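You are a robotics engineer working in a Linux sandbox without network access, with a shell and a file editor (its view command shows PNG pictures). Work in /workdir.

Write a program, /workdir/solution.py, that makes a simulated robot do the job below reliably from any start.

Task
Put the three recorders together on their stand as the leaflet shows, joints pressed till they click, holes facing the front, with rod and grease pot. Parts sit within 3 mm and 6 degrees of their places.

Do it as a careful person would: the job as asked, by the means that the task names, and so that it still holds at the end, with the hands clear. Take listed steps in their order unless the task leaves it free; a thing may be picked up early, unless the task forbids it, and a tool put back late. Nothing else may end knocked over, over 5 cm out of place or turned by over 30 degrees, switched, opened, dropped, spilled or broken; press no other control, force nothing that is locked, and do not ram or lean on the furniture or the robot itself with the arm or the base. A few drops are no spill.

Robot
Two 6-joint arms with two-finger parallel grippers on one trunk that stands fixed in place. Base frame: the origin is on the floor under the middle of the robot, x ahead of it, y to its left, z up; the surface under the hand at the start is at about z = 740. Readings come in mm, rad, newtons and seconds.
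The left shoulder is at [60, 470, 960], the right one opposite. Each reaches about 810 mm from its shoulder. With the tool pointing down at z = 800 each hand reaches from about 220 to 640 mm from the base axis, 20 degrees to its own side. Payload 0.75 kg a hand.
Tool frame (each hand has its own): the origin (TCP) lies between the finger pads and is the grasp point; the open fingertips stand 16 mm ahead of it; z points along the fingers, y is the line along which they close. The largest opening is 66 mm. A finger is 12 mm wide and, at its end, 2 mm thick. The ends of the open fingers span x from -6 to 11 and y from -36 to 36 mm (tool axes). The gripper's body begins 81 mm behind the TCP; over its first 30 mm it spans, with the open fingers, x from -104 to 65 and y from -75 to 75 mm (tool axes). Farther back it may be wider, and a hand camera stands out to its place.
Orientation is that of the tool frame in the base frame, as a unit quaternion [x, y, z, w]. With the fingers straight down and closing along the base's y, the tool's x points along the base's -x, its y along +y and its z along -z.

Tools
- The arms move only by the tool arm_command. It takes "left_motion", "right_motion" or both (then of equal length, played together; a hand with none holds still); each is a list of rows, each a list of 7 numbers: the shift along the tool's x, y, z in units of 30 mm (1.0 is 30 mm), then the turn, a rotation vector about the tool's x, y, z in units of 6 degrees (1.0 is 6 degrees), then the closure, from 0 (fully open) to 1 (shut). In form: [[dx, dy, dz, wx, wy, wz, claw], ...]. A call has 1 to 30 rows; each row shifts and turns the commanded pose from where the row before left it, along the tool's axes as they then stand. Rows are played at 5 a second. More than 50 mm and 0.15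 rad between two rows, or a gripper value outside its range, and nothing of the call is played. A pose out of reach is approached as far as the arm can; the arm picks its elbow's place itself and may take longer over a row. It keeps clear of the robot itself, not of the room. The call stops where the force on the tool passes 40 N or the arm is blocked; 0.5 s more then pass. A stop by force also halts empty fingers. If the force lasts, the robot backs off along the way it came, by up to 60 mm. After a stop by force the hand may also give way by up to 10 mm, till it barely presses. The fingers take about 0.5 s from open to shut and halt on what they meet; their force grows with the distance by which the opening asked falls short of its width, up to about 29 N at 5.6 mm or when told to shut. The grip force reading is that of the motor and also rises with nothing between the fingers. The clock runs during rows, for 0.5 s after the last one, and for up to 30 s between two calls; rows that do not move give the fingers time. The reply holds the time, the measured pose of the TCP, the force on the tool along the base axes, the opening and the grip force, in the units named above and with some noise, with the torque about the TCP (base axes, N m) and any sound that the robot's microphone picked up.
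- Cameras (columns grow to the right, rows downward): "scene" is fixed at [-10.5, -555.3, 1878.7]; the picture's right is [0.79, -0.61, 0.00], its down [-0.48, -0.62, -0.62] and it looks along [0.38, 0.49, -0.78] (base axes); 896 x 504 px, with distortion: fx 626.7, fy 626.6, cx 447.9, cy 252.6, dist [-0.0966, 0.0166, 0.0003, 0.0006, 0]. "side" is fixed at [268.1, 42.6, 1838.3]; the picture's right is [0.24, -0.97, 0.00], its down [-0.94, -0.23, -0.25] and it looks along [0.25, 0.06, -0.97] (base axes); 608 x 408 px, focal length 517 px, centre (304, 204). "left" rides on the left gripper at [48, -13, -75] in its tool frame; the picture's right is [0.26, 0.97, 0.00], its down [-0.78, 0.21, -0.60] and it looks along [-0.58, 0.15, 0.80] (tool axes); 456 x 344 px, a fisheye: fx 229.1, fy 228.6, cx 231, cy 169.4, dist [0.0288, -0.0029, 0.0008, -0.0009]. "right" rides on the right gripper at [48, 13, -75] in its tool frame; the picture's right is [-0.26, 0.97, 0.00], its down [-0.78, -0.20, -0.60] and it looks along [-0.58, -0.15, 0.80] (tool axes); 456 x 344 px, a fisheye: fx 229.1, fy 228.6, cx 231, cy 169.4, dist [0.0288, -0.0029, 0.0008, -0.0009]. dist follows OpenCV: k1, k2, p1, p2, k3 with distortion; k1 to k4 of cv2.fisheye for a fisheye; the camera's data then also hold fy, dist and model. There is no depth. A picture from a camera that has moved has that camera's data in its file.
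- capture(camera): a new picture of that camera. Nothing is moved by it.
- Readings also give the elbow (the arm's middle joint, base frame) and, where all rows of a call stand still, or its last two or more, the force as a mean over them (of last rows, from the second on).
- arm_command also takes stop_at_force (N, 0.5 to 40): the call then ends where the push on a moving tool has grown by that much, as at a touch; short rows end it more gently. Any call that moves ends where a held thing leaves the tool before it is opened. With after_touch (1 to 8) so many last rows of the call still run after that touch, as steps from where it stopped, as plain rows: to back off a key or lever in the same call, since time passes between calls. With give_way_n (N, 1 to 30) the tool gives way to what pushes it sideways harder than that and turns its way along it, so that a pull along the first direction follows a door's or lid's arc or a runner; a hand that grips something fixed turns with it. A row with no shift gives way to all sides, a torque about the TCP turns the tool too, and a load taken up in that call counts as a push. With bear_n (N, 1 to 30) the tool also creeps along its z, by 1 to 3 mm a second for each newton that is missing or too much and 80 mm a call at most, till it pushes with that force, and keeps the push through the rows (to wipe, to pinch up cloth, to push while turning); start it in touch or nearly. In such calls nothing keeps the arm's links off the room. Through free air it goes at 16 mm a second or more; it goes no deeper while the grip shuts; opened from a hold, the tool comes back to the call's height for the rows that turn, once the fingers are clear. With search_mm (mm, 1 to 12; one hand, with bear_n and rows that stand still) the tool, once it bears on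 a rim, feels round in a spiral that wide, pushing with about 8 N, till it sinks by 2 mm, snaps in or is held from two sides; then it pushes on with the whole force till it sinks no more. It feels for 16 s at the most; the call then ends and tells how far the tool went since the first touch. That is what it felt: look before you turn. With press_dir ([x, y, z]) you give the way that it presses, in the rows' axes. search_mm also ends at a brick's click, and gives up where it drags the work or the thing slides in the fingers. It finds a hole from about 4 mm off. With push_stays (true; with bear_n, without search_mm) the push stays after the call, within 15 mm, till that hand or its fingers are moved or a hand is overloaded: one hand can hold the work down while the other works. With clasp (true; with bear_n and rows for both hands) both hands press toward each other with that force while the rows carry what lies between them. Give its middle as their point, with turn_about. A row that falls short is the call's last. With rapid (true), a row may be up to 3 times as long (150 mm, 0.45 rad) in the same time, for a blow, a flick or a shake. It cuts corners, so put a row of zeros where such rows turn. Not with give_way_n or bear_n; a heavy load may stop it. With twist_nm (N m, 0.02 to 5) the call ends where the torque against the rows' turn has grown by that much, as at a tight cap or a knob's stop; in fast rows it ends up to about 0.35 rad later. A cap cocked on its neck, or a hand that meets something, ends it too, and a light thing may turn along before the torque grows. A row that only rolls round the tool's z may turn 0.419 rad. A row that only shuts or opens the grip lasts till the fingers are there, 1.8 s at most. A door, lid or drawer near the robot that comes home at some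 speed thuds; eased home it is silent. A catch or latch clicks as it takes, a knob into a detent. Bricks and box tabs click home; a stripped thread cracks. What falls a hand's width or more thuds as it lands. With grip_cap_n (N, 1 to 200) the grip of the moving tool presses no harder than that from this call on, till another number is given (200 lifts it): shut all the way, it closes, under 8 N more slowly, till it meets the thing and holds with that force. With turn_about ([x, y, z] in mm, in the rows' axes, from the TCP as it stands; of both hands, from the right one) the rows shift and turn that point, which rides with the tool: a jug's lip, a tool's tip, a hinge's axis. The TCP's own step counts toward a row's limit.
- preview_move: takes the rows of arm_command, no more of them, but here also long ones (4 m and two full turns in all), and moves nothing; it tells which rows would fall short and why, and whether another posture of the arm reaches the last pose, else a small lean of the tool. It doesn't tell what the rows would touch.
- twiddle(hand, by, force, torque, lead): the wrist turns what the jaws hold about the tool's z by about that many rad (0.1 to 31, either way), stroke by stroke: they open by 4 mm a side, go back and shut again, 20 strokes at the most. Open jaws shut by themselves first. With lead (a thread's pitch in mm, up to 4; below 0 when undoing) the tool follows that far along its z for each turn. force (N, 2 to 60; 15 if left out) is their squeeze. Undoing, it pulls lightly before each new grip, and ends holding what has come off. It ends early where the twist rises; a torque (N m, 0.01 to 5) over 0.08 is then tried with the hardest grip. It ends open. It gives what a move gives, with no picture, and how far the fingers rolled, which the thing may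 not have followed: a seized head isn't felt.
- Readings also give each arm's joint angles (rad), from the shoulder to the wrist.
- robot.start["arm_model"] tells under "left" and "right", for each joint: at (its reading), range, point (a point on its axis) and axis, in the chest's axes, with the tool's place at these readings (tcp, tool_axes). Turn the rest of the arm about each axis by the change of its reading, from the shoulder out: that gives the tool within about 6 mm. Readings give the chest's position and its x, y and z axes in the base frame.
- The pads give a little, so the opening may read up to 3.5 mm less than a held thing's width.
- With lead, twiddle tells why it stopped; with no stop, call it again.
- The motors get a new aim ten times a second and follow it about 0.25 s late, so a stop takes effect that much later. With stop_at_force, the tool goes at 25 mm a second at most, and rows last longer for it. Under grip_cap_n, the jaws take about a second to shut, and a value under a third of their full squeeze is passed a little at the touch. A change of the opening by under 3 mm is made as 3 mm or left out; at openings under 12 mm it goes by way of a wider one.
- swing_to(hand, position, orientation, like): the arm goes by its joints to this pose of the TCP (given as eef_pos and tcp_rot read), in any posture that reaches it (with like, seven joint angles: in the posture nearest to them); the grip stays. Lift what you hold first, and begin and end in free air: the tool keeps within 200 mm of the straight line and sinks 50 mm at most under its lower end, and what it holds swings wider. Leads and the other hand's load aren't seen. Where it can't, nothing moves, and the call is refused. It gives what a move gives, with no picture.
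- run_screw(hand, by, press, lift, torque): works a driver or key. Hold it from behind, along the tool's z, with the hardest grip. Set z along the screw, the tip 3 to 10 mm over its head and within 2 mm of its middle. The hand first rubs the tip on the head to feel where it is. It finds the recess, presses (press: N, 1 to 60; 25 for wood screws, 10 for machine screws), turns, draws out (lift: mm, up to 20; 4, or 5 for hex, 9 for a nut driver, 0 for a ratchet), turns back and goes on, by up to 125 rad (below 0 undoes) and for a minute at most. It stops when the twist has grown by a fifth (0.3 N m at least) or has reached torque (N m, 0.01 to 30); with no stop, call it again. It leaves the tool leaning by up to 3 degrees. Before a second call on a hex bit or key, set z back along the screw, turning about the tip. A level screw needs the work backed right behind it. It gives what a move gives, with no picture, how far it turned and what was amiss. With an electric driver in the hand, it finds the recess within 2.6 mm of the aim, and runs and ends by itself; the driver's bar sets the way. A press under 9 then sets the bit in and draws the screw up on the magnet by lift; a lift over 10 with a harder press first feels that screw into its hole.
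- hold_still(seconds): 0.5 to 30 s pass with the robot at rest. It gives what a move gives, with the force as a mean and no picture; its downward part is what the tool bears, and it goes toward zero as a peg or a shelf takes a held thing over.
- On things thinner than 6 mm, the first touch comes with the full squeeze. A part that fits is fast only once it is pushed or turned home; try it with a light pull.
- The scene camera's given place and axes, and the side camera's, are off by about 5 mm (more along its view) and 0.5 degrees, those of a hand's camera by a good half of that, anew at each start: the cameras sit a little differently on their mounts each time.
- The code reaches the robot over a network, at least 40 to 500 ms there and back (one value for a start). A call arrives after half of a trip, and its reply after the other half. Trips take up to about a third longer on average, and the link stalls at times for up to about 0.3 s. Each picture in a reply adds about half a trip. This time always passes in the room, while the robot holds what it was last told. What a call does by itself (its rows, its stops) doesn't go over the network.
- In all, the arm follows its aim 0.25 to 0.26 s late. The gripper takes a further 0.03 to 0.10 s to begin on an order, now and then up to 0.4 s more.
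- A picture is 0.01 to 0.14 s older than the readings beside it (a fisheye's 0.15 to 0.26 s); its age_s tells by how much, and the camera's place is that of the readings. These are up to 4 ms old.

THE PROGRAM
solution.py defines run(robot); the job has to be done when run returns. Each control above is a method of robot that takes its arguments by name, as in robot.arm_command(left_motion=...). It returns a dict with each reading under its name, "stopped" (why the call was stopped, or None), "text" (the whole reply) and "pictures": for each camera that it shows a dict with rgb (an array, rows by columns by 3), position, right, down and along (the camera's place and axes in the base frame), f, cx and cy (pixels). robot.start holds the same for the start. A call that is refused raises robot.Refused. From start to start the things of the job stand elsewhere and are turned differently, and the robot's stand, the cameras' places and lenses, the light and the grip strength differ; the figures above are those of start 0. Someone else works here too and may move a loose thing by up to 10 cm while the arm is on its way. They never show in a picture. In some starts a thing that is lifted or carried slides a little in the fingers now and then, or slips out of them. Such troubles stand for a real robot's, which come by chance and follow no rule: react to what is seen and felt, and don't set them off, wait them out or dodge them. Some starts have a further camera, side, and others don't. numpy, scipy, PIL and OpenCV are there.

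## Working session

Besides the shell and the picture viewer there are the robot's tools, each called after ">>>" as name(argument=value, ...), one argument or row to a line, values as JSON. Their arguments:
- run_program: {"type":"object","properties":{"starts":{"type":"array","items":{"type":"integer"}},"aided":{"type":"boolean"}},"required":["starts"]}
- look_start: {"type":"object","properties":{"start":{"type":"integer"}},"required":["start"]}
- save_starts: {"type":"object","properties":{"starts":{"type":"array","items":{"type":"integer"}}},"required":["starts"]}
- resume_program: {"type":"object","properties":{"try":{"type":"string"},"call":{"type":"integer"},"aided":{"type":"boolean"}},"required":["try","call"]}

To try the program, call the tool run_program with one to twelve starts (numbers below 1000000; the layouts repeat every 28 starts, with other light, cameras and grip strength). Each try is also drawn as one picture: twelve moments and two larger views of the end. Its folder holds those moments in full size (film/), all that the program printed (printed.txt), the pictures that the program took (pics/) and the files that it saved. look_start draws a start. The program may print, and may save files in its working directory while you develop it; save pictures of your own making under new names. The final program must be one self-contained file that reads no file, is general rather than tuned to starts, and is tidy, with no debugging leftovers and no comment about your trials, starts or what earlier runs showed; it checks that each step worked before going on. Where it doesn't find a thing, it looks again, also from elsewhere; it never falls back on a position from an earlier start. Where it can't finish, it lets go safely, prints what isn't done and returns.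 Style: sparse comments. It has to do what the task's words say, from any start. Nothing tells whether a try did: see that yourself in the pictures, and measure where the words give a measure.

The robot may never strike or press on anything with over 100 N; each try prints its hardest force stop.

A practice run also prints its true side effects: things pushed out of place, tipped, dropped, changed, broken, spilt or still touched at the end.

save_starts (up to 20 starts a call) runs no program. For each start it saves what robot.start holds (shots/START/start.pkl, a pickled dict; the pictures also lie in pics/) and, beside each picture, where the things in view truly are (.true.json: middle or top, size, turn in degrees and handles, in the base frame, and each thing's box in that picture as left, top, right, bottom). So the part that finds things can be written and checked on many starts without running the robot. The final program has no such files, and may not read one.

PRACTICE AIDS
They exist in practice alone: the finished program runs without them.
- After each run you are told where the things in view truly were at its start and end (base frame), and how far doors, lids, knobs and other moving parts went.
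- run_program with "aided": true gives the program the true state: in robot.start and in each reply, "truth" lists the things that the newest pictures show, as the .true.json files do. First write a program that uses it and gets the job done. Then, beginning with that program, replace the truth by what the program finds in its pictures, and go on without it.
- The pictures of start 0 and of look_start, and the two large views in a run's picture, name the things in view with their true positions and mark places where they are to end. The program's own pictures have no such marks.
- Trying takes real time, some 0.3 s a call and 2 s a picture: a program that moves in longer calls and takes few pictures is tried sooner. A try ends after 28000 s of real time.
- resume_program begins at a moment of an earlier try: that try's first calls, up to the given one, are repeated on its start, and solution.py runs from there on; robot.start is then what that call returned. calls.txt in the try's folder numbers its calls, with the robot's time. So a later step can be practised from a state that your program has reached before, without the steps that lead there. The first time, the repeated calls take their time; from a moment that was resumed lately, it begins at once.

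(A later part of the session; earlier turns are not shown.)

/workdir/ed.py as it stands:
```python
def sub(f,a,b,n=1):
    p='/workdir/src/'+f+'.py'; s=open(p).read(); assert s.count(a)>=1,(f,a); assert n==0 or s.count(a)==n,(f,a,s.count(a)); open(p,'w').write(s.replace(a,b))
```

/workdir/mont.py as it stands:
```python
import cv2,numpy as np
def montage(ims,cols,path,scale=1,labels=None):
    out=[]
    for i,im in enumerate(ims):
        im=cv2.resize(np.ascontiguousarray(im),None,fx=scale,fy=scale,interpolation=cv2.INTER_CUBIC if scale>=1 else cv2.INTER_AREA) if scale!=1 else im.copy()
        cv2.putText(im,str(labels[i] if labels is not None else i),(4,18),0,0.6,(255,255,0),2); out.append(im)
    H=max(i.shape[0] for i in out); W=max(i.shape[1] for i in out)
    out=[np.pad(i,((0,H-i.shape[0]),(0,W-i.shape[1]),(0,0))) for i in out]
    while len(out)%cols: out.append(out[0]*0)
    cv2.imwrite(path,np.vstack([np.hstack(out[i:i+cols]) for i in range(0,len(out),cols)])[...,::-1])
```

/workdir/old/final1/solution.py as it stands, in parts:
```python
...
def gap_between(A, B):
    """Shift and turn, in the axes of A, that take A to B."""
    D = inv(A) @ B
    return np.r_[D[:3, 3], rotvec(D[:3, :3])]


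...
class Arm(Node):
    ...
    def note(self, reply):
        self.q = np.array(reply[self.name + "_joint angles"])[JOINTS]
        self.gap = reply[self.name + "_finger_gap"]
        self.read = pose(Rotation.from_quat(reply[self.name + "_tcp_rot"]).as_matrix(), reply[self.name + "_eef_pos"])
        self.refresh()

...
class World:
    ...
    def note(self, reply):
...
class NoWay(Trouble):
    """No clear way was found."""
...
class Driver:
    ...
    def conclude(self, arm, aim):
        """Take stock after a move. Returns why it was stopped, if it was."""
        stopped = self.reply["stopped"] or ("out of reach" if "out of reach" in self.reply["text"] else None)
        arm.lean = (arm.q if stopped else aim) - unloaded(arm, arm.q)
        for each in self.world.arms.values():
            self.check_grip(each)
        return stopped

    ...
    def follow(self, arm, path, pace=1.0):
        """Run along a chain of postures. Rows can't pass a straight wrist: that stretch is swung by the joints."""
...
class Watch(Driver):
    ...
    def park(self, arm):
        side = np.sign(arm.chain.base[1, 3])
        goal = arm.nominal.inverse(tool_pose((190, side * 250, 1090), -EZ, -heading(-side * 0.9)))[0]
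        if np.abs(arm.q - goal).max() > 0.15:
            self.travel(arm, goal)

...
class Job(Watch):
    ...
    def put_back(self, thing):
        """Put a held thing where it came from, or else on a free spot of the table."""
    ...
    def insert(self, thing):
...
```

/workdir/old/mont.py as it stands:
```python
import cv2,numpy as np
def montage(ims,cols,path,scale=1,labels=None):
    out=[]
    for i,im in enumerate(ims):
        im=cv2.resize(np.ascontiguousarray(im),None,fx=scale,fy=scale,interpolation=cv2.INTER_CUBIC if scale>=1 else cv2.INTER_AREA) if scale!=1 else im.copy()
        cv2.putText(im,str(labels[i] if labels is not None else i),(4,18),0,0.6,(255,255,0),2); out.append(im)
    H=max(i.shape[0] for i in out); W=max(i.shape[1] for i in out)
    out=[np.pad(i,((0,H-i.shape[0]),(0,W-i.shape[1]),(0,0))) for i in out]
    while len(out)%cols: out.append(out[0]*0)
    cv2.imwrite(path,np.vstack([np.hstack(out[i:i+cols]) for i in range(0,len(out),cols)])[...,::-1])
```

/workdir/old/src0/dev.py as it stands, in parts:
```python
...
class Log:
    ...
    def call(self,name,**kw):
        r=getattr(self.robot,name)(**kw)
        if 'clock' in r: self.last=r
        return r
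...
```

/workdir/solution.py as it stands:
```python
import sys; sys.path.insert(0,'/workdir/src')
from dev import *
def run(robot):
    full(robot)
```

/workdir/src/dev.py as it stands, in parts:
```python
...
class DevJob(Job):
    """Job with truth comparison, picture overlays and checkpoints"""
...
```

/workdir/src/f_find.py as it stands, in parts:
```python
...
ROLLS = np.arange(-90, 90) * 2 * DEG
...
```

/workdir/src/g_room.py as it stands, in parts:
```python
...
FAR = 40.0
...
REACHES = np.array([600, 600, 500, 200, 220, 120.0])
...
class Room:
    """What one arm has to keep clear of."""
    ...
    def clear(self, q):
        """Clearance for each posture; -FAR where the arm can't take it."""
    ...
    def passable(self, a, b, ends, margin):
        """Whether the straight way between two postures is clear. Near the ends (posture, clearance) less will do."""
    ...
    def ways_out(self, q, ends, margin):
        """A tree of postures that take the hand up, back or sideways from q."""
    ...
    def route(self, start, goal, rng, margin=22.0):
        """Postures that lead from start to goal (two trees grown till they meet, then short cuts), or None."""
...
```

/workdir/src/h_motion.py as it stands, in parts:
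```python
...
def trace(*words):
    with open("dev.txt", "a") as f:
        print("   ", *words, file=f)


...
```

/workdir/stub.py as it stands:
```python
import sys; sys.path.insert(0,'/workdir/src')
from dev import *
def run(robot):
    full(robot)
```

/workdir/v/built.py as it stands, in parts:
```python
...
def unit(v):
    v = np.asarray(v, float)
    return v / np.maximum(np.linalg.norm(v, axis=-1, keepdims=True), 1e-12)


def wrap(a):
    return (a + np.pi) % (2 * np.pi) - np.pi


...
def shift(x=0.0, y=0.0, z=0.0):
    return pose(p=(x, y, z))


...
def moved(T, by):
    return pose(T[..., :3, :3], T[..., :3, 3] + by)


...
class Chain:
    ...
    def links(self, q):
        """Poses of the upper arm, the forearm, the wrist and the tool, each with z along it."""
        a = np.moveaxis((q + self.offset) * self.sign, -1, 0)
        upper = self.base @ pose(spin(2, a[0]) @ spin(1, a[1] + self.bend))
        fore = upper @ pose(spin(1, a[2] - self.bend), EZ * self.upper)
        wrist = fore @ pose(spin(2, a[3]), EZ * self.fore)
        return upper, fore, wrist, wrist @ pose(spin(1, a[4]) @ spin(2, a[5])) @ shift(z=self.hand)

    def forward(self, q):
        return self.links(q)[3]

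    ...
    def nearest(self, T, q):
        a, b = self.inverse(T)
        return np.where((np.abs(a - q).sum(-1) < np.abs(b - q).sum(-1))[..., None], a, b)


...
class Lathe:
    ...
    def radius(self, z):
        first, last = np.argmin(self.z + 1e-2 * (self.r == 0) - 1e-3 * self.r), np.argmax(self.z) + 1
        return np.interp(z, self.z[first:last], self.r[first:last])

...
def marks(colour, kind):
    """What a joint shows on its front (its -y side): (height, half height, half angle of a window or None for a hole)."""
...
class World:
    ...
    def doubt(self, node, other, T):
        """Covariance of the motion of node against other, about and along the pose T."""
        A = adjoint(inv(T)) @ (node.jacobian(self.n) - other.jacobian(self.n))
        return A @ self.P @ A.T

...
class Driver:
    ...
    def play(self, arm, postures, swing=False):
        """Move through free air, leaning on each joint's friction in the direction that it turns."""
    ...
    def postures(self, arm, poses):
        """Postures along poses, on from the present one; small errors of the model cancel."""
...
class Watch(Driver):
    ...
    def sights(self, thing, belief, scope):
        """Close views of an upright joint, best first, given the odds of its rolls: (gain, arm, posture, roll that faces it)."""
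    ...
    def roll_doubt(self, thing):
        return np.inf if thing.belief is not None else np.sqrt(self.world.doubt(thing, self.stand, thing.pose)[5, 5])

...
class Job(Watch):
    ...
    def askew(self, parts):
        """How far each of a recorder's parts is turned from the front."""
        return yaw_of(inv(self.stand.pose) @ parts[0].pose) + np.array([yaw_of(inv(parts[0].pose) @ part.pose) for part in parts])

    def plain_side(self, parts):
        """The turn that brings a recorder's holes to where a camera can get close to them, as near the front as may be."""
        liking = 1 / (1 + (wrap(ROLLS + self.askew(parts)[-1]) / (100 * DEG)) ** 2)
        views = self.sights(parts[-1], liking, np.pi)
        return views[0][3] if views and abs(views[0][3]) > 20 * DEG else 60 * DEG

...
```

```bash
cd /workdir; export OMP_NUM_THREADS=1 OPENBLAS_NUM_THREADS=1; python3 - <<'E'
from ed import sub
sub('g_room','WRIST_BEND = 0.16\n','WRIST_BEND = 0.16\nELBOW_BEND = 0.37\n')
sub('g_room','(q[..., 2] > 0.25) & (q[..., 2] < 2.85)','(q[..., 2] > ELBOW_BEND) & (q[..., 2] < 2.85)')
sub('g_room','''int(np.abs(b - a) @ REACHES / 22) + 2)
''','''int(np.abs(b - a) @ REACHES / 22) + 2)[1:]
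''')
sub('g_room','''    def ways_out(self, q, ends, margin):
        """A tree of postures that take the hand up, back or sideways from q."""
        tree, T = [(q, None)], self.chain.forward(q)
''','''    def ways_out(self, q, ends, margin, trail=()):
        """A tree of postures that take the hand from q back along its trail, and up, back or sideways."""
        tree, T = [(q, None)], self.chain.forward(q)
        node = tree[0]
        for k, step in enumerate(trail):
            if not self.passable(node[0], step, ends, 5):
                break
            node = (step, node)
            tree += [node] * (k % 3 == 2)
''')
sub('g_room','''    def route(self, start, goal, rng, margin=22.0):''','''    def route(self, start, goal, rng, trail=(), margin=22.0):''')
sub('g_room','''        ends = [(q, self.clear(q[None])[0]) for q in (start, goal)]
''','''        ends = [(q, has if has > -FAR else 5) for q, has in zip((start, goal), self.clear(np.array([start, goal])))]
''')
sub('g_room','''        trees = [self.ways_out(q, ends, margin) for q in (start, goal)]
''','''        trees = [self.ways_out(start, ends, margin, () if margin > 12 else trail), self.ways_out(goal, ends, margin)]
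''')
sub('g_room','self.route(start, goal, rng, 12.0) if','self.route(start, goal, rng, trail, 12.0) if')
sub('e_world','''        self.lean = np.zeros(6)
''','''        self.lean, self.trail = np.zeros(6), []
''')
sub('h_motion','''        arm.lean = np.where(slid, lean, np.clip(arm.lean, -limit, limit))
''','''        arm.lean = np.where(slid, lean, np.clip(arm.lean, -limit, limit))
        for q in postures[:np.abs(np.array(postures) - arm.q).max(1).argmin() + 1]:
            if not arm.trail or np.abs(q - arm.trail[0]) @ REACHES > 30:
                arm.trail = [q, *arm.trail[:150]]
''')
sub('h_motion','''    def travel(self, arm, goal, path=None):
        """Go to a posture by a clear way."""
        for _ in range(3):
            path = path or Room(self.world, arm).route(arm.q, goal, self.rng)
''','''    def way_to(self, arm, goal):
        """A clear way to a posture, or None. Rows can't bend a stretched elbow, so the joints do that first."""
        if arm.q[2] < ELBOW_BEND:
            trace("STRETCHED", arm.name, np.round(arm.q, 2))
            _, _, wrist, tool = arm.chain.links(arm.q)
            inward = unit(arm.chain.base[:3, 3] - wrist[:3, 3])
            self.play(arm, arm.chain.nearest(moved(tool, 6 * inward), arm.q)[None], swing=True)
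        return Room(self.world, arm).route(arm.q, goal, self.rng, arm.trail)

    def travel(self, arm, goal, path=None):
        """Go to a posture by a clear way."""
        for _ in range(3):
            path = path or self.way_to(arm, goal)
''')
sub('j_watch','''            path = Room(self.world, arm).route(arm.q, goal, self.rng)
''','''            path = self.way_to(arm, goal)
''')
sub('j_watch','''        variance = 0.5 + 225 / pixels[k]
''','''        z, across = np.mean([mark[0] for mark in marks(thing.colour, thing.kind)]), unit(np.array((-y, x)))
        sideways = across @ self.world.doubt(thing, camera, thing.pose @ shift(z=z))[:2, :2] @ across
        variance = 0.5 + 225 / pixels[k] + max(sideways - 0.15 ** 2, 0) / (thing.solids[0].radius(z) * DEG) ** 2
''')
sub('k_job','''    def plain_side(self, parts):
        """The turn that brings a recorder's holes to where a camera can get close to them, as near the front as may be."""
        liking = 1 / (1 + (wrap(ROLLS + self.askew(parts)[-1]) / (100 * DEG)) ** 2)
        views = self.sights(parts[-1], liking, np.pi)
''','''    def plain_side(self, part):
        """The turn that brings a joint's holes to where a camera can get close to them, as near the front as may be."""
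        liking = 1 / (1 + (wrap(ROLLS + self.askew([part])[0]) / (100 * DEG)) ** 2)
        views = self.sights(part, liking, np.pi)
''')
sub('k_job','''                if self.roll_doubt(parts[-1]) > (2.2 + 0.2 * k) * DEG:
                    by = self.plain_side(parts)
''','''                unsure = max(parts, key=self.roll_doubt) if len(parts) == 2 else parts[-1]
                if self.roll_doubt(unsure) > (2.2 + 0.2 * k) * DEG:
                    by = self.plain_side(unsure)
''')
sub('k_job','''                if thing.kind in ("foot", "head") and (thing.belief is not None or abs(self.askew([thing])[0]) > ROUGHLY):
''','''                if thing.kind == "middle" or thing.colour in SIZES and (thing.belief is not None or abs(self.askew([thing])[0]) > ROUGHLY):
''')
E
sed -n '/def passable/,/def shorten/p' src/g_room.py; cat feas.py | head -40; cat simall.sh
```

```text
    def passable(self, a, b, ends, margin):
        """Whether the straight way between two postures is clear. Near the ends (posture, clearance) less will do."""
        q = np.linspace(a, b, int(np.abs(b - a) @ REACHES / 22) + 2)[1:]
        if min(abs(a[4]), abs(b[4])) < min(WRIST_BEND, *(abs(end[4]) for end, _ in ends)):
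            return False
        if a[4] * b[4] < 0 and abs(b[4] - a[4]) < 0.4 * np.abs(b - a).max():
            return False
        need = np.min([np.minimum(margin, has - 2 + 0.004 * margin * (np.abs(q - end) @ REACHES)) for end, has in ends], 0)
        return all((self.clear(q[k]) >= need[k]).all() for k in (slice(-1, None, -5), slice(None)))

    def ways_out(self, q, ends, margin, trail=()):
        """A tree of postures that take the hand from q back along its trail, and up, back or sideways."""
        tree, T = [(q, None)], self.chain.forward(q)
        node = tree[0]
        for k, step in enumerate(trail):
            if not self.passable(node[0], step, ends, 5):
                break
            node = (step, node)
            tree += [node] * (k % 3 == 2)
        for way in (EZ, -T[:3, 2], unit(EZ - T[:3, 2]), T[:3, 0], -T[:3, 0]):
            node = tree[0]
            for far in (25, 55, 95, 150):
                step = self.chain.nearest(moved(T, way * far), node[0])
                if not (np.abs(step - node[0]).max() < 0.6 and self.passable(node[0], step, ends, margin)):
                    break
                node = (step, node)
            if node is not tree[0]:
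                tree.append(node)
        return tree

    def route(self, start, goal, rng, trail=(), margin=22.0):
        """Postures that lead from start to goal (two trees grown till they meet, then short cuts), or None."""
        ends = [(q, has if has > -FAR else 5) for q, has in zip((start, goal), self.clear(np.array([start, goal])))]
        if self.passable(start, goal, ends, margin):
            return [start, goal]
        trees = [self.ways_out(start, ends, margin, () if margin > 12 else trail), self.ways_out(goal, ends, margin)]
        tries = [node[0] for tree in trees for node in tree[1:]]
        low, high = self.chain.limits.T
        for k in range(300):
            a, b = (tree[rng.integers(len(tree))][0] for tree in trees)
            centre = a + (b - a) * rng.beta(0.7, 0.7) - rng.random() * np.array((0, 0.4, 0.25, 0, 0, 0))
            q = np.clip(centre + rng.normal(size=6) * (0.3, 0.3, 0.3, 0.6, 0.6, 0.6) * rng.uniform(0.2, 0.9 + k / 200), low + 0.1, high - 0.1)
            q = tries.pop() if tries else q
            if self.clear(q[None])[0] < margin:
                continue
            links = []
            for tree in trees:
                near = sorted(tree, key=lambda node: np.abs(node[0] - q) @ REACHES)[:3]
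                links.append(next((node for node in near if self.passable(node[0], q, ends, margin)), None))
                if links[-1] is not None:
                    tree.append((q, links[-1]))
            if all(link is not None for link in links):
                halves = [[], []]
                for half, node in zip(halves, (trees[0][-1], trees[1][-1][1])):
                    while node is not None:
                        half.append(node[0])
                        node = node[1]
                return self.shorten(halves[0][::-1] + halves[1], ends, margin)
        return self.route(start, goal, rng, trail, 12.0) if margin > 12 else None

    def shorten(self, path, ends, margin):
import sys; sys.path.insert(0,'/workdir/src')
from dev import *
import json,glob,h_motion
def layout(s):
    start=pickle.load(open(f'/workdir/shots/{s}/start.pkl','rb')); T={}
    for f in glob.glob(f'/workdir/shots/{s}/pics/*.true.json'):
        d=json.load(open(f)); T.update(truths(d if isinstance(d,list) else d.get('things')))
    class R: pass
    r=R(); r.start=start; r.Refused=Exception
    J=Job(r); seed(J.world,T)
    for n,t in J.things.items():
        if t.local is None: J.world.put(t,None,flat(350,600 if 'short' in n or n in('pot','cream foot') else -400,740,0),spread(1,1))
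    return J,T
def seat_it(J,t):
    base,place,_=J.seat(t); t.parent=base; t.local=inv(base.pose)@place
if __name__=='__main__':
  k_job.trace=lambda *a:None
  for s in map(int,sys.argv[1:]):
    J,T=layout(s); out=[]
    for n in ORDER:
        t=J.things[n]; G=J.grasps[t]=Grasps(t)
        pl=[J.placings(a,t) for a in J.arms.values()]
        pk=[berths(J.world,a,t,t.pose,G)[0] for a in J.arms.values()]
        out.append('%4.1f/%4.1f'%(min(p.min() for p in pk),min(p.min() for p in pl)))
        seat_it(J,t)
    st=J.stand.pose; lf=J.things['leaflet'].pose
    print('%2d %4.0f %4.0f %4.0f lf %3.0f%s|'%(s,st[0,3],st[1,3],yaw_of(st)/DEG,lf[0,3],' ' if 'leaflet' in T else '?'),' '.join(out),flush=True)
#!/bin/bash
export OMP_NUM_THREADS=1 OPENBLAS_NUM_THREADS=1; cd /workdir
python3 sim.py $(for s in $(seq 1 2 27); do echo $s:$1; done) > v/o1.txt 2>&1 &
python3 sim.py $(for s in $(seq 0 2 27); do echo $s:$1; done) > v/o2.txt 2>&1
wait; cat v/o1.txt v/o2.txt | sort -n
```

```bash
cd /workdir; export OMP_NUM_THREADS=1 OPENBLAS_NUM_THREADS=1; python3 - <<'E'
from ed import sub
sub('e_world','''self.lean, self.trail = np.zeros(6), []''','''self.lean, self.trail, self.balked = np.zeros(6), [], 0''')
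sub('h_motion','''            if not stopped:
                return
            trace("travel", arm.name, stopped)
        raise NoWay(f"no clear way for the {arm.name} arm")
''','''            if not stopped:
                arm.balked = 0
                return
            trace("travel", arm.name, stopped)
        arm.balked += 1
        if arm.balked > 15:
            raise RuntimeError(f"the {arm.name} arm is boxed in")
        raise NoWay(f"no clear way for the {arm.name} arm")
''')
sub('k_job','''                    self.put_back(arm.load)
            except Trouble as trouble:
''','''                    self.put_back(arm.load)
            except Exception as trouble:
''')
sub('k_job','''                self.park(arm)
            except Trouble as trouble:
''','''                self.park(arm)
            except Exception as trouble:
''')
sub('dev',"super().travel(arm,goal,path); self.noways=0","super().travel(arm,goal,path)")
sub('dev',"self.noways+=1; self.goal=goal;","self.goal=goal;")
sub('dev',"            if self.noways>14: raise RuntimeError('stuck')\n","")
sub('dev',"J.world.note(robot.start); return J","J.world.note(robot.start)\n    for a in J.arms.values(): vars(a).setdefault('trail',[]); vars(a).setdefault('balked',0)\n    return J")
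E
cat > stretch.py <<'E'
import sys; sys.path.insert(0,'/workdir/src')
from dev import *
def run(robot):
    J=DevJob(robot)
    for a in J.arms.values(): J.park(a)
    for hand,target in (('left',0.26),('right',0.22),('left',0.2)):
        a=J.arms[hand]
        q=np.array([0.3,0.75,0.6,0.2,1.2,0.1]); J.follow(a,[a.q,q])
        q2=q+(target-0.6)*np.array([0,-0.5,1,0,-0.5,0]); print('stop',J.follow(a,[a.q,q2]),np.round(a.q,2))
        d=unit(a.chain.links(a.q)[2][:3,3]-a.chain.base[:3,3])
        if target<0.25:
            J.call('arm_command',**{hand+'_motion':[[*(a.read[:3,:3].T@d*0.1),0,0,0,0]]*3}); print(J.conclude(a,a.q),np.round(a.q,2))
        before=a.pose; w=J.way_to(a,q); print('after',np.round(a.q,2),np.round(gap_between(before,a.pose),2),w is not None,len(a.trail))
        J.park(a); print('parked',np.round(a.q,2))
E
cp stretch.py solution.py
```

```text
(no output)
```

>>> run_program(
  starts=[60],
  aided=true,
)

```text
start 60: the program ran to its end; ended at 41 s after 16 calls; force stops 0; side effects: none; picture: runs/031_start60/film.png
truly, at the start (base frame, mm): recorder stand middle [538.0, 221.0, 783.0], turned 14.0 degrees; brown foot joint middle [434.0, -240.0, 792.0], turned -77.0 degrees; cream foot joint middle [402.0, 479.0, 776.0], turned -149.0 degrees; black foot joint middle [601.0, -223.0, 767.0], turned 65.0 degrees; cleaning rod middle [490.0, -99.0, 772.0], turned -120.0 degrees; cork grease pot middle [531.0, 670.0, 750.0], turned -34.0 degrees; brown middle joint middle [546.0, -4.0, 772.0], turned -120.0 degrees; brown head joint middle [569.0, 516.0, 772.0], turned -71.0 degrees; cream middle joint middle [517.0, -52.0, 772.0], turned -120.0 degrees; cream head joint middle [613.0, 388.0, 772.0], turned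 -71.0 degrees; black middle joint middle [573.0, 44.0, 772.0], turned -120.0 degrees; black head joint middle [592.0, 450.0, 772.0], turned -71.0 degrees; long felted rest middle [536.0, -26.0, 756.0], turned -120.0 degrees; short felted rest middle [591.0, 452.0, 755.0], turned -71.0 degrees
truly, at the end (base frame, mm): recorder stand middle [538.0, 221.0, 783.0], turned 14.0 degrees; brown foot joint middle [434.0, -240.0, 792.0], turned -77.0 degrees; cream foot joint middle [402.0, 479.0, 776.0], turned -149.0 degrees; black foot joint middle [601.0, -223.0, 767.0], turned 65.0 degrees; cleaning rod middle [490.0, -99.0, 772.0], turned -120.0 degrees; cork grease pot middle [531.0, 670.0, 750.0], turned -34.0 degrees; brown middle joint middle [546.0, -4.0, 772.0], turned -120.0 degrees; brown head joint middle [569.0, 516.0, 772.0], turned -71.0 degrees; cream middle joint middle [517.0, -52.0, 772.0], turned -120.0 degrees; cream head joint middle [613.0, 388.0, 772.0], turned -71.0 degrees; black middle joint middle [573.0, 44.0, 772.0], turned -120.0 degrees; black head joint middle [592.0, 450.0, 772.0], turned -71.0 degrees
stop None [0.3  0.91 0.29 0.21 1.35 0.1 ]
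after [0.3  0.83 0.47 0.21 1.26 0.08] [ 8.21  2.11  4.7  -0.    0.01 -0.  ] True 30
parked [ 1.04 -0.34  1.82 -0.    1.65  0.15]
stop None [0.3  0.92 0.27 0.2  1.37 0.1 ]
out of reach [0.3  0.92 0.27 0.2  1.37 0.1 ]
after [0.3  0.82 0.49 0.21 1.26 0.08] [ 8.61 -1.73  3.95  0.    0.01  0.  ] True 32
parked [ 1.04 -0.35  1.82 -0.    1.66  0.14]
stop None [0.3  0.91 0.29 0.2  1.35 0.1 ]
out of reach [0.3  0.91 0.28 0.2  1.36 0.1 ]
after [0.3  0.81 0.5  0.21 1.25 0.08] [ 7.31  1.76  2.19 -0.    0.    0.  ] True 69
parked [ 1.04 -0.34  1.82 -0.    1.66  0.14]
```

```bash
cd /workdir; cp stub.py solution.py; nohup ./simall.sh 3 > v/simall3.txt 2>&1 & sleep 570; cat /workdir/v/o1.txt /workdir/v/o2.txt
```

```text
1 yaw  -30 21111111113 0 shows 0 looks 101 cpu 96 []
3 yaw -117 11212221111 0 shows 0 looks 108 cpu 76 []
5 yaw -166 11112221111 0 shows 2 looks 106 cpu 57 []
7 yaw  -96 11212221111 0 shows 0 looks 108 cpu 71 []
9 yaw  -92 11112221111 0 shows 0 looks 103 cpu 69 []
11 yaw  -79 11212221111 0 shows 0 looks 110 cpu 78 []
13 yaw  162 11112221111 0 shows 3 looks 109 cpu 51 []
0 yaw -102 21212221111 0 shows 0 looks 114 cpu 76 []
2 yaw -120 11212221111 0 shows 2 looks 111 cpu 63 []
4 yaw   13 21213222333 0 shows 3 looks 163 cpu 81 []
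6 yaw  -99 11212221111 0 shows 0 looks 109 cpu 80 []
8 yaw  162 21212221112 0 shows 3 looks 125 cpu 83 []
10 yaw -107 21112221111 0 shows 0 looks 108 cpu 70 []
12 yaw  -34 21213222111 0 shows 0 looks 124 cpu 76 []
```

```bash
sleep 500; cat /workdir/v/simall3.txt; cat /workdir/v/o1.txt /workdir/v/o2.txt | tail -14 >/dev/null; pgrep -f sim.py
```

```text
0 yaw -102 21212221111 0 shows 0 looks 114 cpu 76 []
1 yaw  -30 21111111113 0 shows 0 looks 101 cpu 96 []
2 yaw -120 11212221111 0 shows 2 looks 111 cpu 63 []
3 yaw -117 11212221111 0 shows 0 looks 108 cpu 76 []
4 yaw   13 21213222333 0 shows 3 looks 163 cpu 81 []
5 yaw -166 11112221111 0 shows 2 looks 106 cpu 57 []
6 yaw  -99 11212221111 0 shows 0 looks 109 cpu 80 []
7 yaw  -96 11212221111 0 shows 0 looks 108 cpu 71 []
8 yaw  162 21212221112 0 shows 3 looks 125 cpu 83 []
9 yaw  -92 11112221111 0 shows 0 looks 103 cpu 69 []
10 yaw -107 21112221111 0 shows 0 looks 108 cpu 70 []
11 yaw  -79 11212221111 0 shows 0 looks 110 cpu 78 []
12 yaw  -34 21213222111 0 shows 0 looks 124 cpu 76 []
13 yaw  162 11112221111 0 shows 3 looks 109 cpu 51 []
14 yaw   19 22115212432 0 shows 1 looks 162 cpu 70 []
15 yaw  -93 21212221111 0 shows 0 looks 114 cpu 72 []
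16 yaw  142 11112221111 0 shows 3 looks 110 cpu 47 []
17 yaw   29 21112212222 0 shows 3 looks 132 cpu 59 []
18 yaw  -72 11211221211 0 shows 0 looks 109 cpu 62 []
19 yaw -151 21212221111 0 shows 2 looks 116 cpu 52 []
20 yaw  -73 21212221111 0 shows 0 looks 114 cpu 67 []
21 yaw   29 21113222432 0 shows 1 looks 157 cpu 58 []
22 yaw  -90 21212221111 0 shows 1 looks 115 cpu 55 []
23 yaw  -91 11212221111 0 shows 0 looks 109 cpu 52 []
24 yaw -121 11212221111 0 shows 1 looks 110 cpu 64 []
25 yaw  -92 11212221111 0 shows 0 looks 109 cpu 57 []
26 yaw  -92 11212221111 0 shows 0 looks 109 cpu 60 []
27 yaw  -86 11212221111 0 shows 0 looks 109 cpu 57 []
```

>>> run_program(
  starts=[60,49],
  aided=true,
)

```text
start 60: the program ran to its end; ended at 2344 s after 1233 calls; force stops 0; side effects: none; picture: runs/032_start60/film.png
truly, at the start (base frame, mm): recorder stand middle [538.0, 221.0, 783.0], turned 14.0 degrees; brown foot joint middle [434.0, -240.0, 792.0], turned -77.0 degrees; cream foot joint middle [402.0, 479.0, 776.0], turned -149.0 degrees; black foot joint middle [601.0, -223.0, 767.0], turned 65.0 degrees; cleaning rod middle [490.0, -99.0, 772.0], turned -120.0 degrees; cork grease pot middle [531.0, 670.0, 750.0], turned -34.0 degrees; brown middle joint middle [546.0, -4.0, 772.0], turned -120.0 degrees; brown head joint middle [569.0, 516.0, 772.0], turned -71.0 degrees; cream middle joint middle [517.0, -52.0, 772.0], turned -120.0 degrees; cream head joint middle [613.0, 388.0, 772.0], turned -71.0 degrees; black middle joint middle [573.0, 44.0, 772.0], turned -120.0 degrees; black head joint middle [592.0, 450.0, 772.0], turned -71.0 degrees; long felted rest middle [536.0, -26.0, 756.0], turned -120.0 degrees; short felted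 rest middle [591.0, 452.0, 755.0], turned -71.0 degrees
truly, at the end (base frame, mm): recorder stand middle [538.0, 221.0, 783.0], turned 14.0 degrees; brown foot joint middle [453.0, 201.0, 816.0], turned 11.0 degrees; cream foot joint middle [523.0, 218.0, 800.0], turned 14.0 degrees; black foot joint middle [582.0, 232.0, 791.0], turned 10.0 degrees; cleaning rod middle [628.0, 274.0, 876.0], turned 131.0 degrees; cork grease pot middle [640.0, 221.0, 774.0], turned 9.0 degrees; brown middle joint middle [453.0, 201.0, 966.0], turned 13.0 degrees; brown head joint middle [453.0, 201.0, 1148.0], turned 12.0 degrees; cream middle joint middle [523.0, 218.0, 904.0], turned 15.0 degrees; cream head joint middle [522.0, 218.0, 1029.0], turned 14.0 degrees; black middle joint middle [582.0, 232.0, 869.0], turned 10.0 degrees; black head joint middle [583.0, 232.0, 964.0], turned 9.0 degrees
All three recorders, the rod and the pot are in place.

start 49: the program ran to its end; ended at 1862 s after 950 calls; force stops 0; side effects: none; picture: runs/032_start49/film.png
truly, at the start (base frame, mm): recorder stand middle [501.0, 156.0, 783.0], turned 30.0 degrees; brown foot joint middle [361.0, -323.0, 792.0], turned 110.0 degrees; cream foot joint middle [426.0, 578.0, 776.0], turned -106.0 degrees; black foot joint middle [598.0, -223.0, 767.0], turned -55.0 degrees; cleaning rod middle [426.0, -211.0, 772.0], turned -96.0 degrees; cork grease pot middle [505.0, 529.0, 750.0], turned -80.0 degrees; brown middle joint middle [438.0, -102.0, 772.0], turned -96.0 degrees; brown head joint middle [439.0, 458.0, 772.0], turned -94.0 degrees; cream middle joint middle [432.0, -157.0, 772.0], turned -96.0 degrees; cream head joint middle [429.0, 323.0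, 772.0], turned -94.0 degrees; black middle joint middle [443.0, -48.0, 772.0], turned -96.0 degrees; black head joint middle [434.0, 388.0, 772.0], turned -94.0 degrees; long felted rest middle [438.0, -126.0, 756.0], turned -96.0 degrees; short felted rest middle [434.0, 390.0, 755.0], turned -94.0 degrees
truly, at the end (base frame, mm): recorder stand middle [502.0, 156.0, 783.0], turned 30.0 degrees; brown foot joint middle [426.0, 112.0, 816.0], turned 30.0 degrees; cream foot joint middle [488.0, 148.0, 800.0], turned 28.0 degrees; black foot joint middle [542.0, 179.0, 791.0], turned 29.0 degrees; cleaning rod middle [574.0, 234.0, 876.0], turned 56.0 degrees; cork grease pot middle [599.0, 184.0, 774.0], turned 95.0 degrees; brown middle joint middle [426.0, 113.0, 967.0], turned 29.0 degrees; brown head joint middle [426.0, 114.0, 1148.0], turned 30.0 degrees; cream middle joint middle [488.0, 148.0, 904.0], turned 29.0 degrees; cream head joint middle [488.0, 147.0, 1029.0], turned 29.0 degrees; black middle joint middle [542.0, 179.0, 869.0], turned 29.0 degrees; black head joint middle [542.0, 179.0, 964.0], turned 29.0 degrees; long felted rest middle [438.0, -128.0, 756.0], turned -96.0 degrees; short felted rest middle [434.0, 390.0, 755.0], turned -95.0 degrees
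the rod is not where it was
All three recorders, the rod and the pot are in place.
```

```bash
cd /workdir; grep -n "askew\|swivel\|turned\|checkpoint\|marks black\|face black\|MISS\|NOWAY\|STRETCH\|SHORT\|travel\|!!" runs/032_start60/dev.txt | sed 's/np.float64//g' | cut -c1-200 | awk '/checkpoint pot/,0'
```

```text
305:    == checkpoint pot call 302 clock 596.2 cpu 73 [stand [-8.8 -4.6 -0.1] tilt 0.1/0 yaw 13.2/14.0] [pot [-0.5 -0.5  0.2] tilt 0.1/0 yaw 43.0/9.0]
306:    face black foot stand ('0.75', 'left')
309:    marks black foot px 168/179 at 0 like 0.65 odds 0.99
311:    face black foot stand ('0.87', 'left')
313:    marks black foot px 186/195 at 0 like 0.58 odds 1.00
315:    face black foot stand ('0.72', 'left')
316:    marks black foot px 176/181 at 0 like 0.75 odds 1.00
318:    askew black [-1.04] 0.0 [(1.0)]
361:    face black middle held
367:    marks black middle px 528/587 at 0 like 0.60 odds 1.00
369:    face black middle held ('0.89', 'right')
371:    marks black middle px 615/647 at 2 like 0.69 odds 1.00
399:    face black middle stand ('0.84', 'left')
404:    marks black middle px 766/783 at 2 like 0.67 odds 1.00
406:    face black foot stand ('0.41', 'left')
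409:    marks black foot px 104/106 at 0 like 0.54 odds 0.97
411:    face black foot stand ('0.35', 'left')
412:    askew black [-1.7  -1.38] 0.0 [(2.4), (0.9)]
413:    swivel black middle by 60.0 cost 1.0
422:    turned 59.7
426:    face black middle stand ('0.53', 'left')
430:    MISS black middle 1
431:    marks black middle px 377/427 at 0 like 0.38 odds 0.95
433:    face black middle stand ('0.64', 'left')
437:    marks black middle px 671/735 at 0 like 0.71 odds 1.00
439:    face black foot stand ('0.09', 'left')
440:    askew black [57.86 57.93] 58.62276779478902 [(2.4), (0.8)]
441:    == checkpoint black middle call 444 clock 855.5 cpu 100 [stand [-8.6 -4.9 -0.1] tilt 0.1/0 yaw 13.2/14.0] [black foot [-0.  -0.6 -0.4] tilt 0.2/0 yaw 71.1/72.0] [black middle [ 0.6 -0.6 -0.1] 
455:    askew cream [0.71] 0.0 [(0.9)]
502:    askew cream [0.63 0.84] 0.0 [(1.3), (0.8)]
503:    == checkpoint cream middle call 514 clock 981.9 cpu 113 [stand [-8.9 -5.1 -0.1] tilt 0.1/0 yaw 13.2/14.0] [cream foot [ 0.6 -0.4 -0.3] tilt 0.3/0 yaw 13.9/14.0] [cream middle [ 0.9 -0.2 -1.1] 
510:    askew brown [0.25] 0.0 [(1.2)]
590:    askew brown [-0.19  2.1 ] 0.0 [(1.0), (0.7)]
591:    == checkpoint brown middle call 614 clock 1174.8 cpu 132 [stand [-8.6 -4.9 -0.1] tilt 0.1/0 yaw 13.2/14.0] [brown foot [0.4 0.5 0.4] tilt 0.4/0 yaw 13.0/13.0] [brown middle [ 0.6  0.1 -1.3] ti
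644:    == checkpoint rod call 688 clock 1287.5 cpu 140 [stand [-8.5 -5.  -0.2] tilt 0.1/0 yaw 13.2/14.0] [rod [ 1.2 -1.   0.4] tilt 0.7/2 yaw 137.9/131.0]
645:    face black middle stand
646:    face black foot stand
647:    askew black [57.87 57.93] 58.62276779478902 [(8.3), (8.0)]
648:    swivel black middle by -21.1 cost 2.2
653:    turned -21.2
655:    face black middle stand ('0.09', 'left')
656:    face black foot stand ('0.05', 'left')
657:    askew black [34.41 34.52] -26.63036792532353 [(8.2), (7.9)]
658:    swivel black middle by -14.5 cost 0.4
662:    turned -14.7
664:    face black middle stand ('0.15', 'left')
670:    marks black middle px 119/238 at -2 like 0.43 odds 0.51
672:    face black middle stand ('0.24', 'left')
674:    marks black middle px 334/450 at 6 like 0.70 odds 1.00
676:    face black foot stand ('0.13', 'left')
677:    askew black [24.71 24.83] -23.390708603073396 [(2.5), (1.1)]
678:    swivel black middle by -24.1 cost 1.4
686:    turned -24.0
688:    face black middle stand ('0.43', 'left')
692:    marks black middle px 412/453 at -2 like 0.62 odds 1.00
694:    face black middle stand ('0.34', 'left')
697:    marks black middle px 457/486 at -2 like 0.60 odds 1.00
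699:    face black middle stand ('0.46', 'left')
703:    marks black middle px 425/491 at 0 like 0.62 odds 1.00
705:    face black foot stand ('0.27', 'left')
706:    askew black [0.76 0.88] -23.390708603073396 [(2.9), (1.8)]
707:    swivel black middle by -16.8 cost 1.5
715:    turned -16.9
719:    face black middle stand ('0.48', 'left')
723:    marks black middle px 469/480 at -2 like 0.60 odds 1.00
725:    face black middle stand ('0.53', 'left')
726:    marks black middle px 608/612 at -2 like 0.70 odds 1.00
728:    face black foot stand ('0.40', 'left')
729:    marks black foot px 94/99 at 0 like 0.76 odds 1.00
731:    askew black [-17.19 -17.18] -66.22904060987454 [(1.4), (0.8)]
732:    swivel black middle by -24.5 cost 2.5
740:    turned -24.7
745:    face black middle stand ('0.64', 'left')
749:    marks black middle px 732/748 at 0 like 0.63 odds 1.00
751:    askew black [-41.79 -41.77] -66.22904060987454 [(1.6), (0.8)]
752:    swivel black middle by -24.5 cost 7.6
761:    turned -24.6
763:    face black middle stand ('0.86', 'left')
767:    marks black middle px 648/747 at -2 like 0.64 odds 1.00
769:    face black foot stand ('0.48', 'left')
772:    marks black foot px 132/144 at 0 like 0.55 odds 0.99
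774:    face black foot stand ('0.28', 'left')
775:    askew black [-67.4  -71.54] -66.22904060987454 [(1.6), (1.6)]
813:    face black head held ('0.41', 'right')
815:    marks black head px 426/427 at -2 like 0.92 odds 1.00
817:    face black head held ('0.42', 'right')
818:    marks black head px 447/454 at 0 like 0.92 odds 1.00
831:    face black middle stand ('0.68', 'left')
838:    marks black middle px 560/628 at 2 like 0.58 odds 0.97
840:    face black middle stand ('0.61', 'left')
842:    marks black middle px 548/548 at 6 like 0.57 odds 0.96
844:    face black middle stand ('0.81', 'left')
845:    marks black middle px 698/702 at 6 like 0.68 odds 1.00
847:    face black foot stand ('0.54', 'left')
848:    marks black foot px 128/129 at -4 like 0.58 odds 0.97
850:    face black foot stand ('0.80', 'left')
851:    marks black foot px 158/160 at -4 like 0.60 odds 0.99
853:    face black foot stand ('0.52', 'left')
854:    marks black foot px 120/120 at -2 like 0.55 odds 0.97
856:    face black head stand ('1.14', 'left')
857:    marks black head px 993/998 at -4 like 0.90 odds 1.00
859:    askew black [-65.29 -69.01 -69.52] -66.22904060987454 [(2.3), (0.5), (1.0)]
860:    swivel black head by 67.4 cost 3.7
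868:    turned 67.5
870:    face black foot stand ('0.29', 'left')
871:    face black head stand ('0.41', 'left')
874:    marks black head px 442/477 at 2 like 0.90 odds 1.00
876:    face black head stand ('0.58', 'left')
877:    marks black head px 474/493 at 0 like 0.90 odds 1.00
879:    askew black [ 1.95 -1.59 -1.9 ] -66.22904060987454 [(2.5), (1.1), (1.0)]
880:    == checkpoint black head call 959 clock 1785.9 cpu 197 [stand [-8.8 -4.6 -0.2] tilt 0.1/0 yaw 13.2/14.0] [black foot [-0.2 -0.7 -0.7] tilt 0.3/0 yaw 15.1/13.0] [black middle [ 0.2 -0.7 -0.6] t
885:    askew cream [0.66 1.43] 0.0 [(1.1), (0.9)]
947:    == checkpoint cream head call 1046 clock 1942.8 cpu 211 [stand [-9.  -4.8 -0.2] tilt 0.1/0 yaw 13.1/14.0] [cream foot [-0.3 -0.3 -0.4] tilt 0.4/0 yaw 13.9/14.0] [cream middle [-0.1 -0.1 -0.8] 
952:    askew brown [-0.    1.92] 0.0 [(1.2), (0.8)]
1013:    == checkpoint brown head call 1137 clock 2104.2 cpu 226 [stand [-8.2 -4.9 -0.2] tilt 0.1/0 yaw 13.1/14.0] [brown foot [-0.1  0.5  0.4] tilt 0.1/0 yaw 12.8/13.0] [brown middle [-1.   0.2  0.2]
1014:    face black middle stand ('0.28', 'left')
1018:    marks black middle px 222/251 at 4 like 0.59 odds 0.98
1020:    face black middle stand ('0.30', 'left')
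1023:    marks black middle px 304/351 at 4 like 0.70 odds 1.00
1025:    face black foot stand ('0.23', 'left')
1026:    face black head stand ('0.47', 'left')
1027:    marks black head px 768/817 at -4 like 0.92 odds 1.00
1029:    askew black [4.8  1.29 0.07] -66.22904060987454 [(2.4), (1.0), (1.1)]
1030:    swivel black middle by -2.4 cost 0.2
1038:    turned -2.4
1040:    face black middle stand ('0.40', 'left')
1044:    marks black middle px 442/477 at 0 like 0.71 odds 1.00
1046:    face black foot stand ('0.25', 'left')
1047:    askew black [ 2.12 -1.42 -2.93] -66.22904060987454 [(2.4), (0.8), (1.0)]
1059:    askew cream [0.58 1.25 1.2 ] 0.0 [(0.8), (0.6), (1.0)]
1068:    askew brown [0.96 2.89 2.9 ] 0.0 [(1.5), (1.2), (1.1)]
1069:    swivel brown middle by -1.9 cost 0.3
1077:    turned -1.8
1092:    askew brown [-1.89  0.05 -0.47] 0.0 [(1.2), (0.8), (0.9)]
1093:    face black middle stand ('0.45', 'left')
1098:    MISS black middle 1
1099:    marks black middle px 482/507 at 2 like 0.27 odds 0.55
1101:    face black middle stand ('0.42', 'left')
1103:    MISS black middle 2
1104:    marks black middle px 497/501 at -2 like 0.46 odds 0.26
1106:    face black middle stand ('0.37', 'left')
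1107:    marks black middle px 306/335 at -2 like 0.54 odds 0.64
1109:    face black foot stand ('0.17', 'left')
1110:    face black head stand ('0.46', 'left')
1112:    marks black head px 990/1102 at -16 like 0.90 odds 1.00
1114:    face black head stand ('0.68', 'left')
1116:    marks black head px 719/741 at 0 like 0.92 odds 1.00
1118:    askew black [ 1.74 -1.82 -3.62] -66.22904060987454 [(2.6), (1.4), (1.2)]
1127:    askew cream [1.23 1.89 1.84] 0.0 [(1.0), (0.9), (0.8)]
1139:    askew brown [-2.22  0.38 -0.73] 0.0 [(1.1), (0.8), (0.8)]
1143:    !! All three recorders, the rod and the pot are in place.
```

```bash
cd /workdir; sed -n '763,880p;1014,1047p;1093,1118p' runs/032_start60/dev.txt | grep -v "END\|creep" | sed 's/np.float64//g' | cut -c1-330; cat mv.py
```

```text
    face black middle stand ('0.86', 'left')
    marks black middle px 648/747 at -2 like 0.64 odds 1.00
    #835 left 
    face black foot stand ('0.48', 'left')
    recheck stand -0.11
    marks black foot px 132/144 at 0 like 0.55 odds 0.99
    #837 left stand:158/0.0 leaflet:167/0.1
    face black foot stand ('0.28', 'left')
    askew black [-67.4  -71.54] -66.22904060987454 [(1.6), (1.6)]
    ways l inf l 43.1 r inf r inf l inf r inf
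    #841 left 
    #843 left 
    took black head left h 46 tilt -15 gap 18.1 of 19.7
    #850 left black head:154/0.8 [black head [1.1 0.2 0.2] tilt 89.9/90 yaw -70.0/-71.0]
    regrasp black head direct inf over inf
    #854 left black head:171/0.8 [black head [-0.7  1.4  0.6] tilt 70.1/70 yaw -161.0/-134.0]
    #859 right black head:28/1.0 [black head [-1.9  0.7 -0.6] tilt 70.6/70 yaw -161.4/-134.0]
    #861 right black head:31/1.0 [black head [-2.1  0.6  0.1] tilt 70.6/70 yaw -161.5/-134.0]
    took black head right h 73 tilt 15 gap 18.4 of 22.8
    #868 left black head:104/0.8 [black head [-1.1  1.5  0.6] tilt 70.6/70 yaw -161.7/-134.0]
    #869 right black head:39/0.6 [black head [-1.6  0.3 -0.1] tilt 70.4/70 yaw -161.6/-134.0]
    regrasp black head direct inf over 0.9
    #875 right black head:84/0.6 [black head [-0.4 -1.3  0.4] tilt 123.6/124 yaw -170.7/-61.0]
    #878 left black head:91/1.0 [black head [ 0.  -1.6  0.2] tilt 123.6/124 yaw -171.8/-61.0]
    #880 left black head:105/1.0 [black head [ 0.1 -1.5  0.2] tilt 123.6/124 yaw -172.4/-61.0]
    took black head left h 33 tilt 0 gap 16.0 of 19.4
    #887 right black head:36/0.6 [black head [ 0.3 -1.1 -0. ] tilt 123.8/124 yaw -173.5/-61.0]
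    #888 left black head:122/0.6 [black head [ 0.1 -0.8 -0.5] tilt 124.2/124 yaw -173.7/-61.0]
    #893 left black head:124/0.8 [black head [ 0.5 -0.3 -0.8] tilt 0.3/0 yaw -56.3/-58.0]
    face black head held ('0.41', 'right')
    marks black head px 426/427 at -2 like 0.92 odds 1.00
    #895 right black head:72/0.9 [black head [ 1.2  0.1 -0.2] tilt 0.4/0 yaw -57.3/-57.0]
    face black head held ('0.42', 'right')
    marks black head px 447/454 at 0 like 0.92 odds 1.00
    #897 right black head:63/0.9 [black head [ 1.2 -0.1 -0.7] tilt 0.5/0 yaw -57.8/-57.0]
    doubt [0.26 0.35] roll 1.1
    #901 right black head:66/0.9 [black head [ 1.1 -0.1 -0.2] tilt 0.2/0 yaw -56.4/-56.0]
    doubt [0.22 0.34] roll 0.9
    entered 10.6 of 13.2 [0.37 1.49] [-3.3, 0.4, 4.1]
    heard snap
    pressed 6 ['snap'] 15.19 -0.7
    #916 left 
    face black middle stand ('0.68', 'left')
    marks black middle px 560/628 at 2 like 0.58 odds 0.97
    #924 left 
    face black middle stand ('0.61', 'left')
    marks black middle px 548/548 at 6 like 0.57 odds 0.96
    #926 left 
    face black middle stand ('0.81', 'left')
    marks black middle px 698/702 at 6 like 0.68 odds 1.00
    #928 left 
    face black foot stand ('0.54', 'left')
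    marks black foot px 128/129 at -4 like 0.58 odds 0.97
    #930 left 
    face black foot stand ('0.80', 'left')
    marks black foot px 158/160 at -4 like 0.60 odds 0.99
    #932 left leaflet:201/0.3
    face black foot stand ('0.52', 'left')
    marks black foot px 120/120 at -2 like 0.55 odds 0.97
    #934 left 
    face black head stand ('1.14', 'left')
    marks black head px 993/998 at -4 like 0.90 odds 1.00
    #936 left 
    askew black [-65.29 -69.01 -69.52] -66.22904060987454 [(2.3), (0.5), (1.0)]
    swivel black head by 67.4 cost 3.7
    #940 left 
    #943 left 
    took black head left h 73 tilt 65 gap 20.1 of 22.8
    turned 67.5
    #954 left 
    face black foot stand ('0.29', 'left')
    face black head stand ('0.41', 'left')
    marks black head px 442/477 at 2 like 0.90 odds 1.00
    #957 left 
    face black head stand ('0.58', 'left')
    marks black head px 474/493 at 0 like 0.90 odds 1.00
    #959 left 
    askew black [ 1.95 -1.59 -1.9 ] -66.22904060987454 [(2.5), (1.1), (1.0)]
    == checkpoint black head call 959 clock 1785.9 cpu 197 [stand [-8.8 -4.6 -0.2] tilt 0.1/0 yaw 13.2/14.0] [black foot [-0.2 -0.7 -0.7] tilt 0.3/0 yaw 15.1/13.0] [black middle [ 0.2 -0.7 -0.6] tilt 0.4/0 yaw 11.6/13.0] [black head [ 1.1 -1.  -0.2] tilt 1.1/1 yaw 11.3/11.0]
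    face black middle stand ('0.28', 'left')
    marks black middle px 222/251 at 4 like 0.59 odds 0.98
    #1141 left 
    face black middle stand ('0.30', 'left')
    marks black middle px 304/351 at 4 like 0.70 odds 1.00
    #1144 left 
    face black foot stand ('0.23', 'left')
    face black head stand ('0.47', 'left')
    marks black head px 768/817 at -4 like 0.92 odds 1.00
    #1146 left 
    askew black [4.8  1.29 0.07] -66.22904060987454 [(2.4), (1.0), (1.1)]
    swivel black middle by -2.4 cost 0.2
    #1152 left 
    #1154 left 
    took black middle left h 61 tilt 0 gap 13.7 of 17.3
    turned -2.4
    #1164 left 
    face black middle stand ('0.40', 'left')
    marks black middle px 442/477 at 0 like 0.71 odds 1.00
    #1168 left 
    face black foot stand ('0.25', 'left')
    askew black [ 2.12 -1.42 -2.93] -66.22904060987454 [(2.4), (0.8), (1.0)]
    face black middle stand ('0.45', 'left')
    MISS black middle 1
    marks black middle px 482/507 at 2 like 0.27 odds 0.55
    #1211 left 
    face black middle stand ('0.42', 'left')
    recheck long rest -0.07
    MISS black middle 2
    marks black middle px 497/501 at -2 like 0.46 odds 0.26
    #1213 left long rest:28/0.0
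    face black middle stand ('0.37', 'left')
    marks black middle px 306/335 at -2 like 0.54 odds 0.64
    #1215 left 
    face black foot stand ('0.17', 'left')
    face black head stand ('0.46', 'left')
    marks black head px 990/1102 at -16 like 0.90 odds 1.00
    #1217 left 
    face black head stand ('0.68', 'left')
    marks black head px 719/741 at 0 like 0.92 odds 1.00
    #1219 left 
    askew black [ 1.74 -1.82 -3.62] -66.22904060987454 [(2.6), (1.4), (1.2)]
import sys,glob,cv2
from mont import montage
run=sys.argv[1]; ims=[];lab=[]; sc=1; cols=2
for a in sys.argv[2:]:
    if a[0]=='s': sc=float(a[1:]); continue
    if a[0]=='c': cols=int(a[1:]); continue
    for f in sorted(glob.glob(f'runs/{run}*/ov_{int(a):04d}_*.*g')): ims.append(cv2.imread(f)[...,::-1]); lab.append(a)
montage(ims,cols,'v/a.png',sc,lab)
```

```bash
cd /workdir; python3 mv.py 032_start60 835 837 924 928 930 932 1211 1213 1217 s0.7 c3
```

```text
(no output)
```

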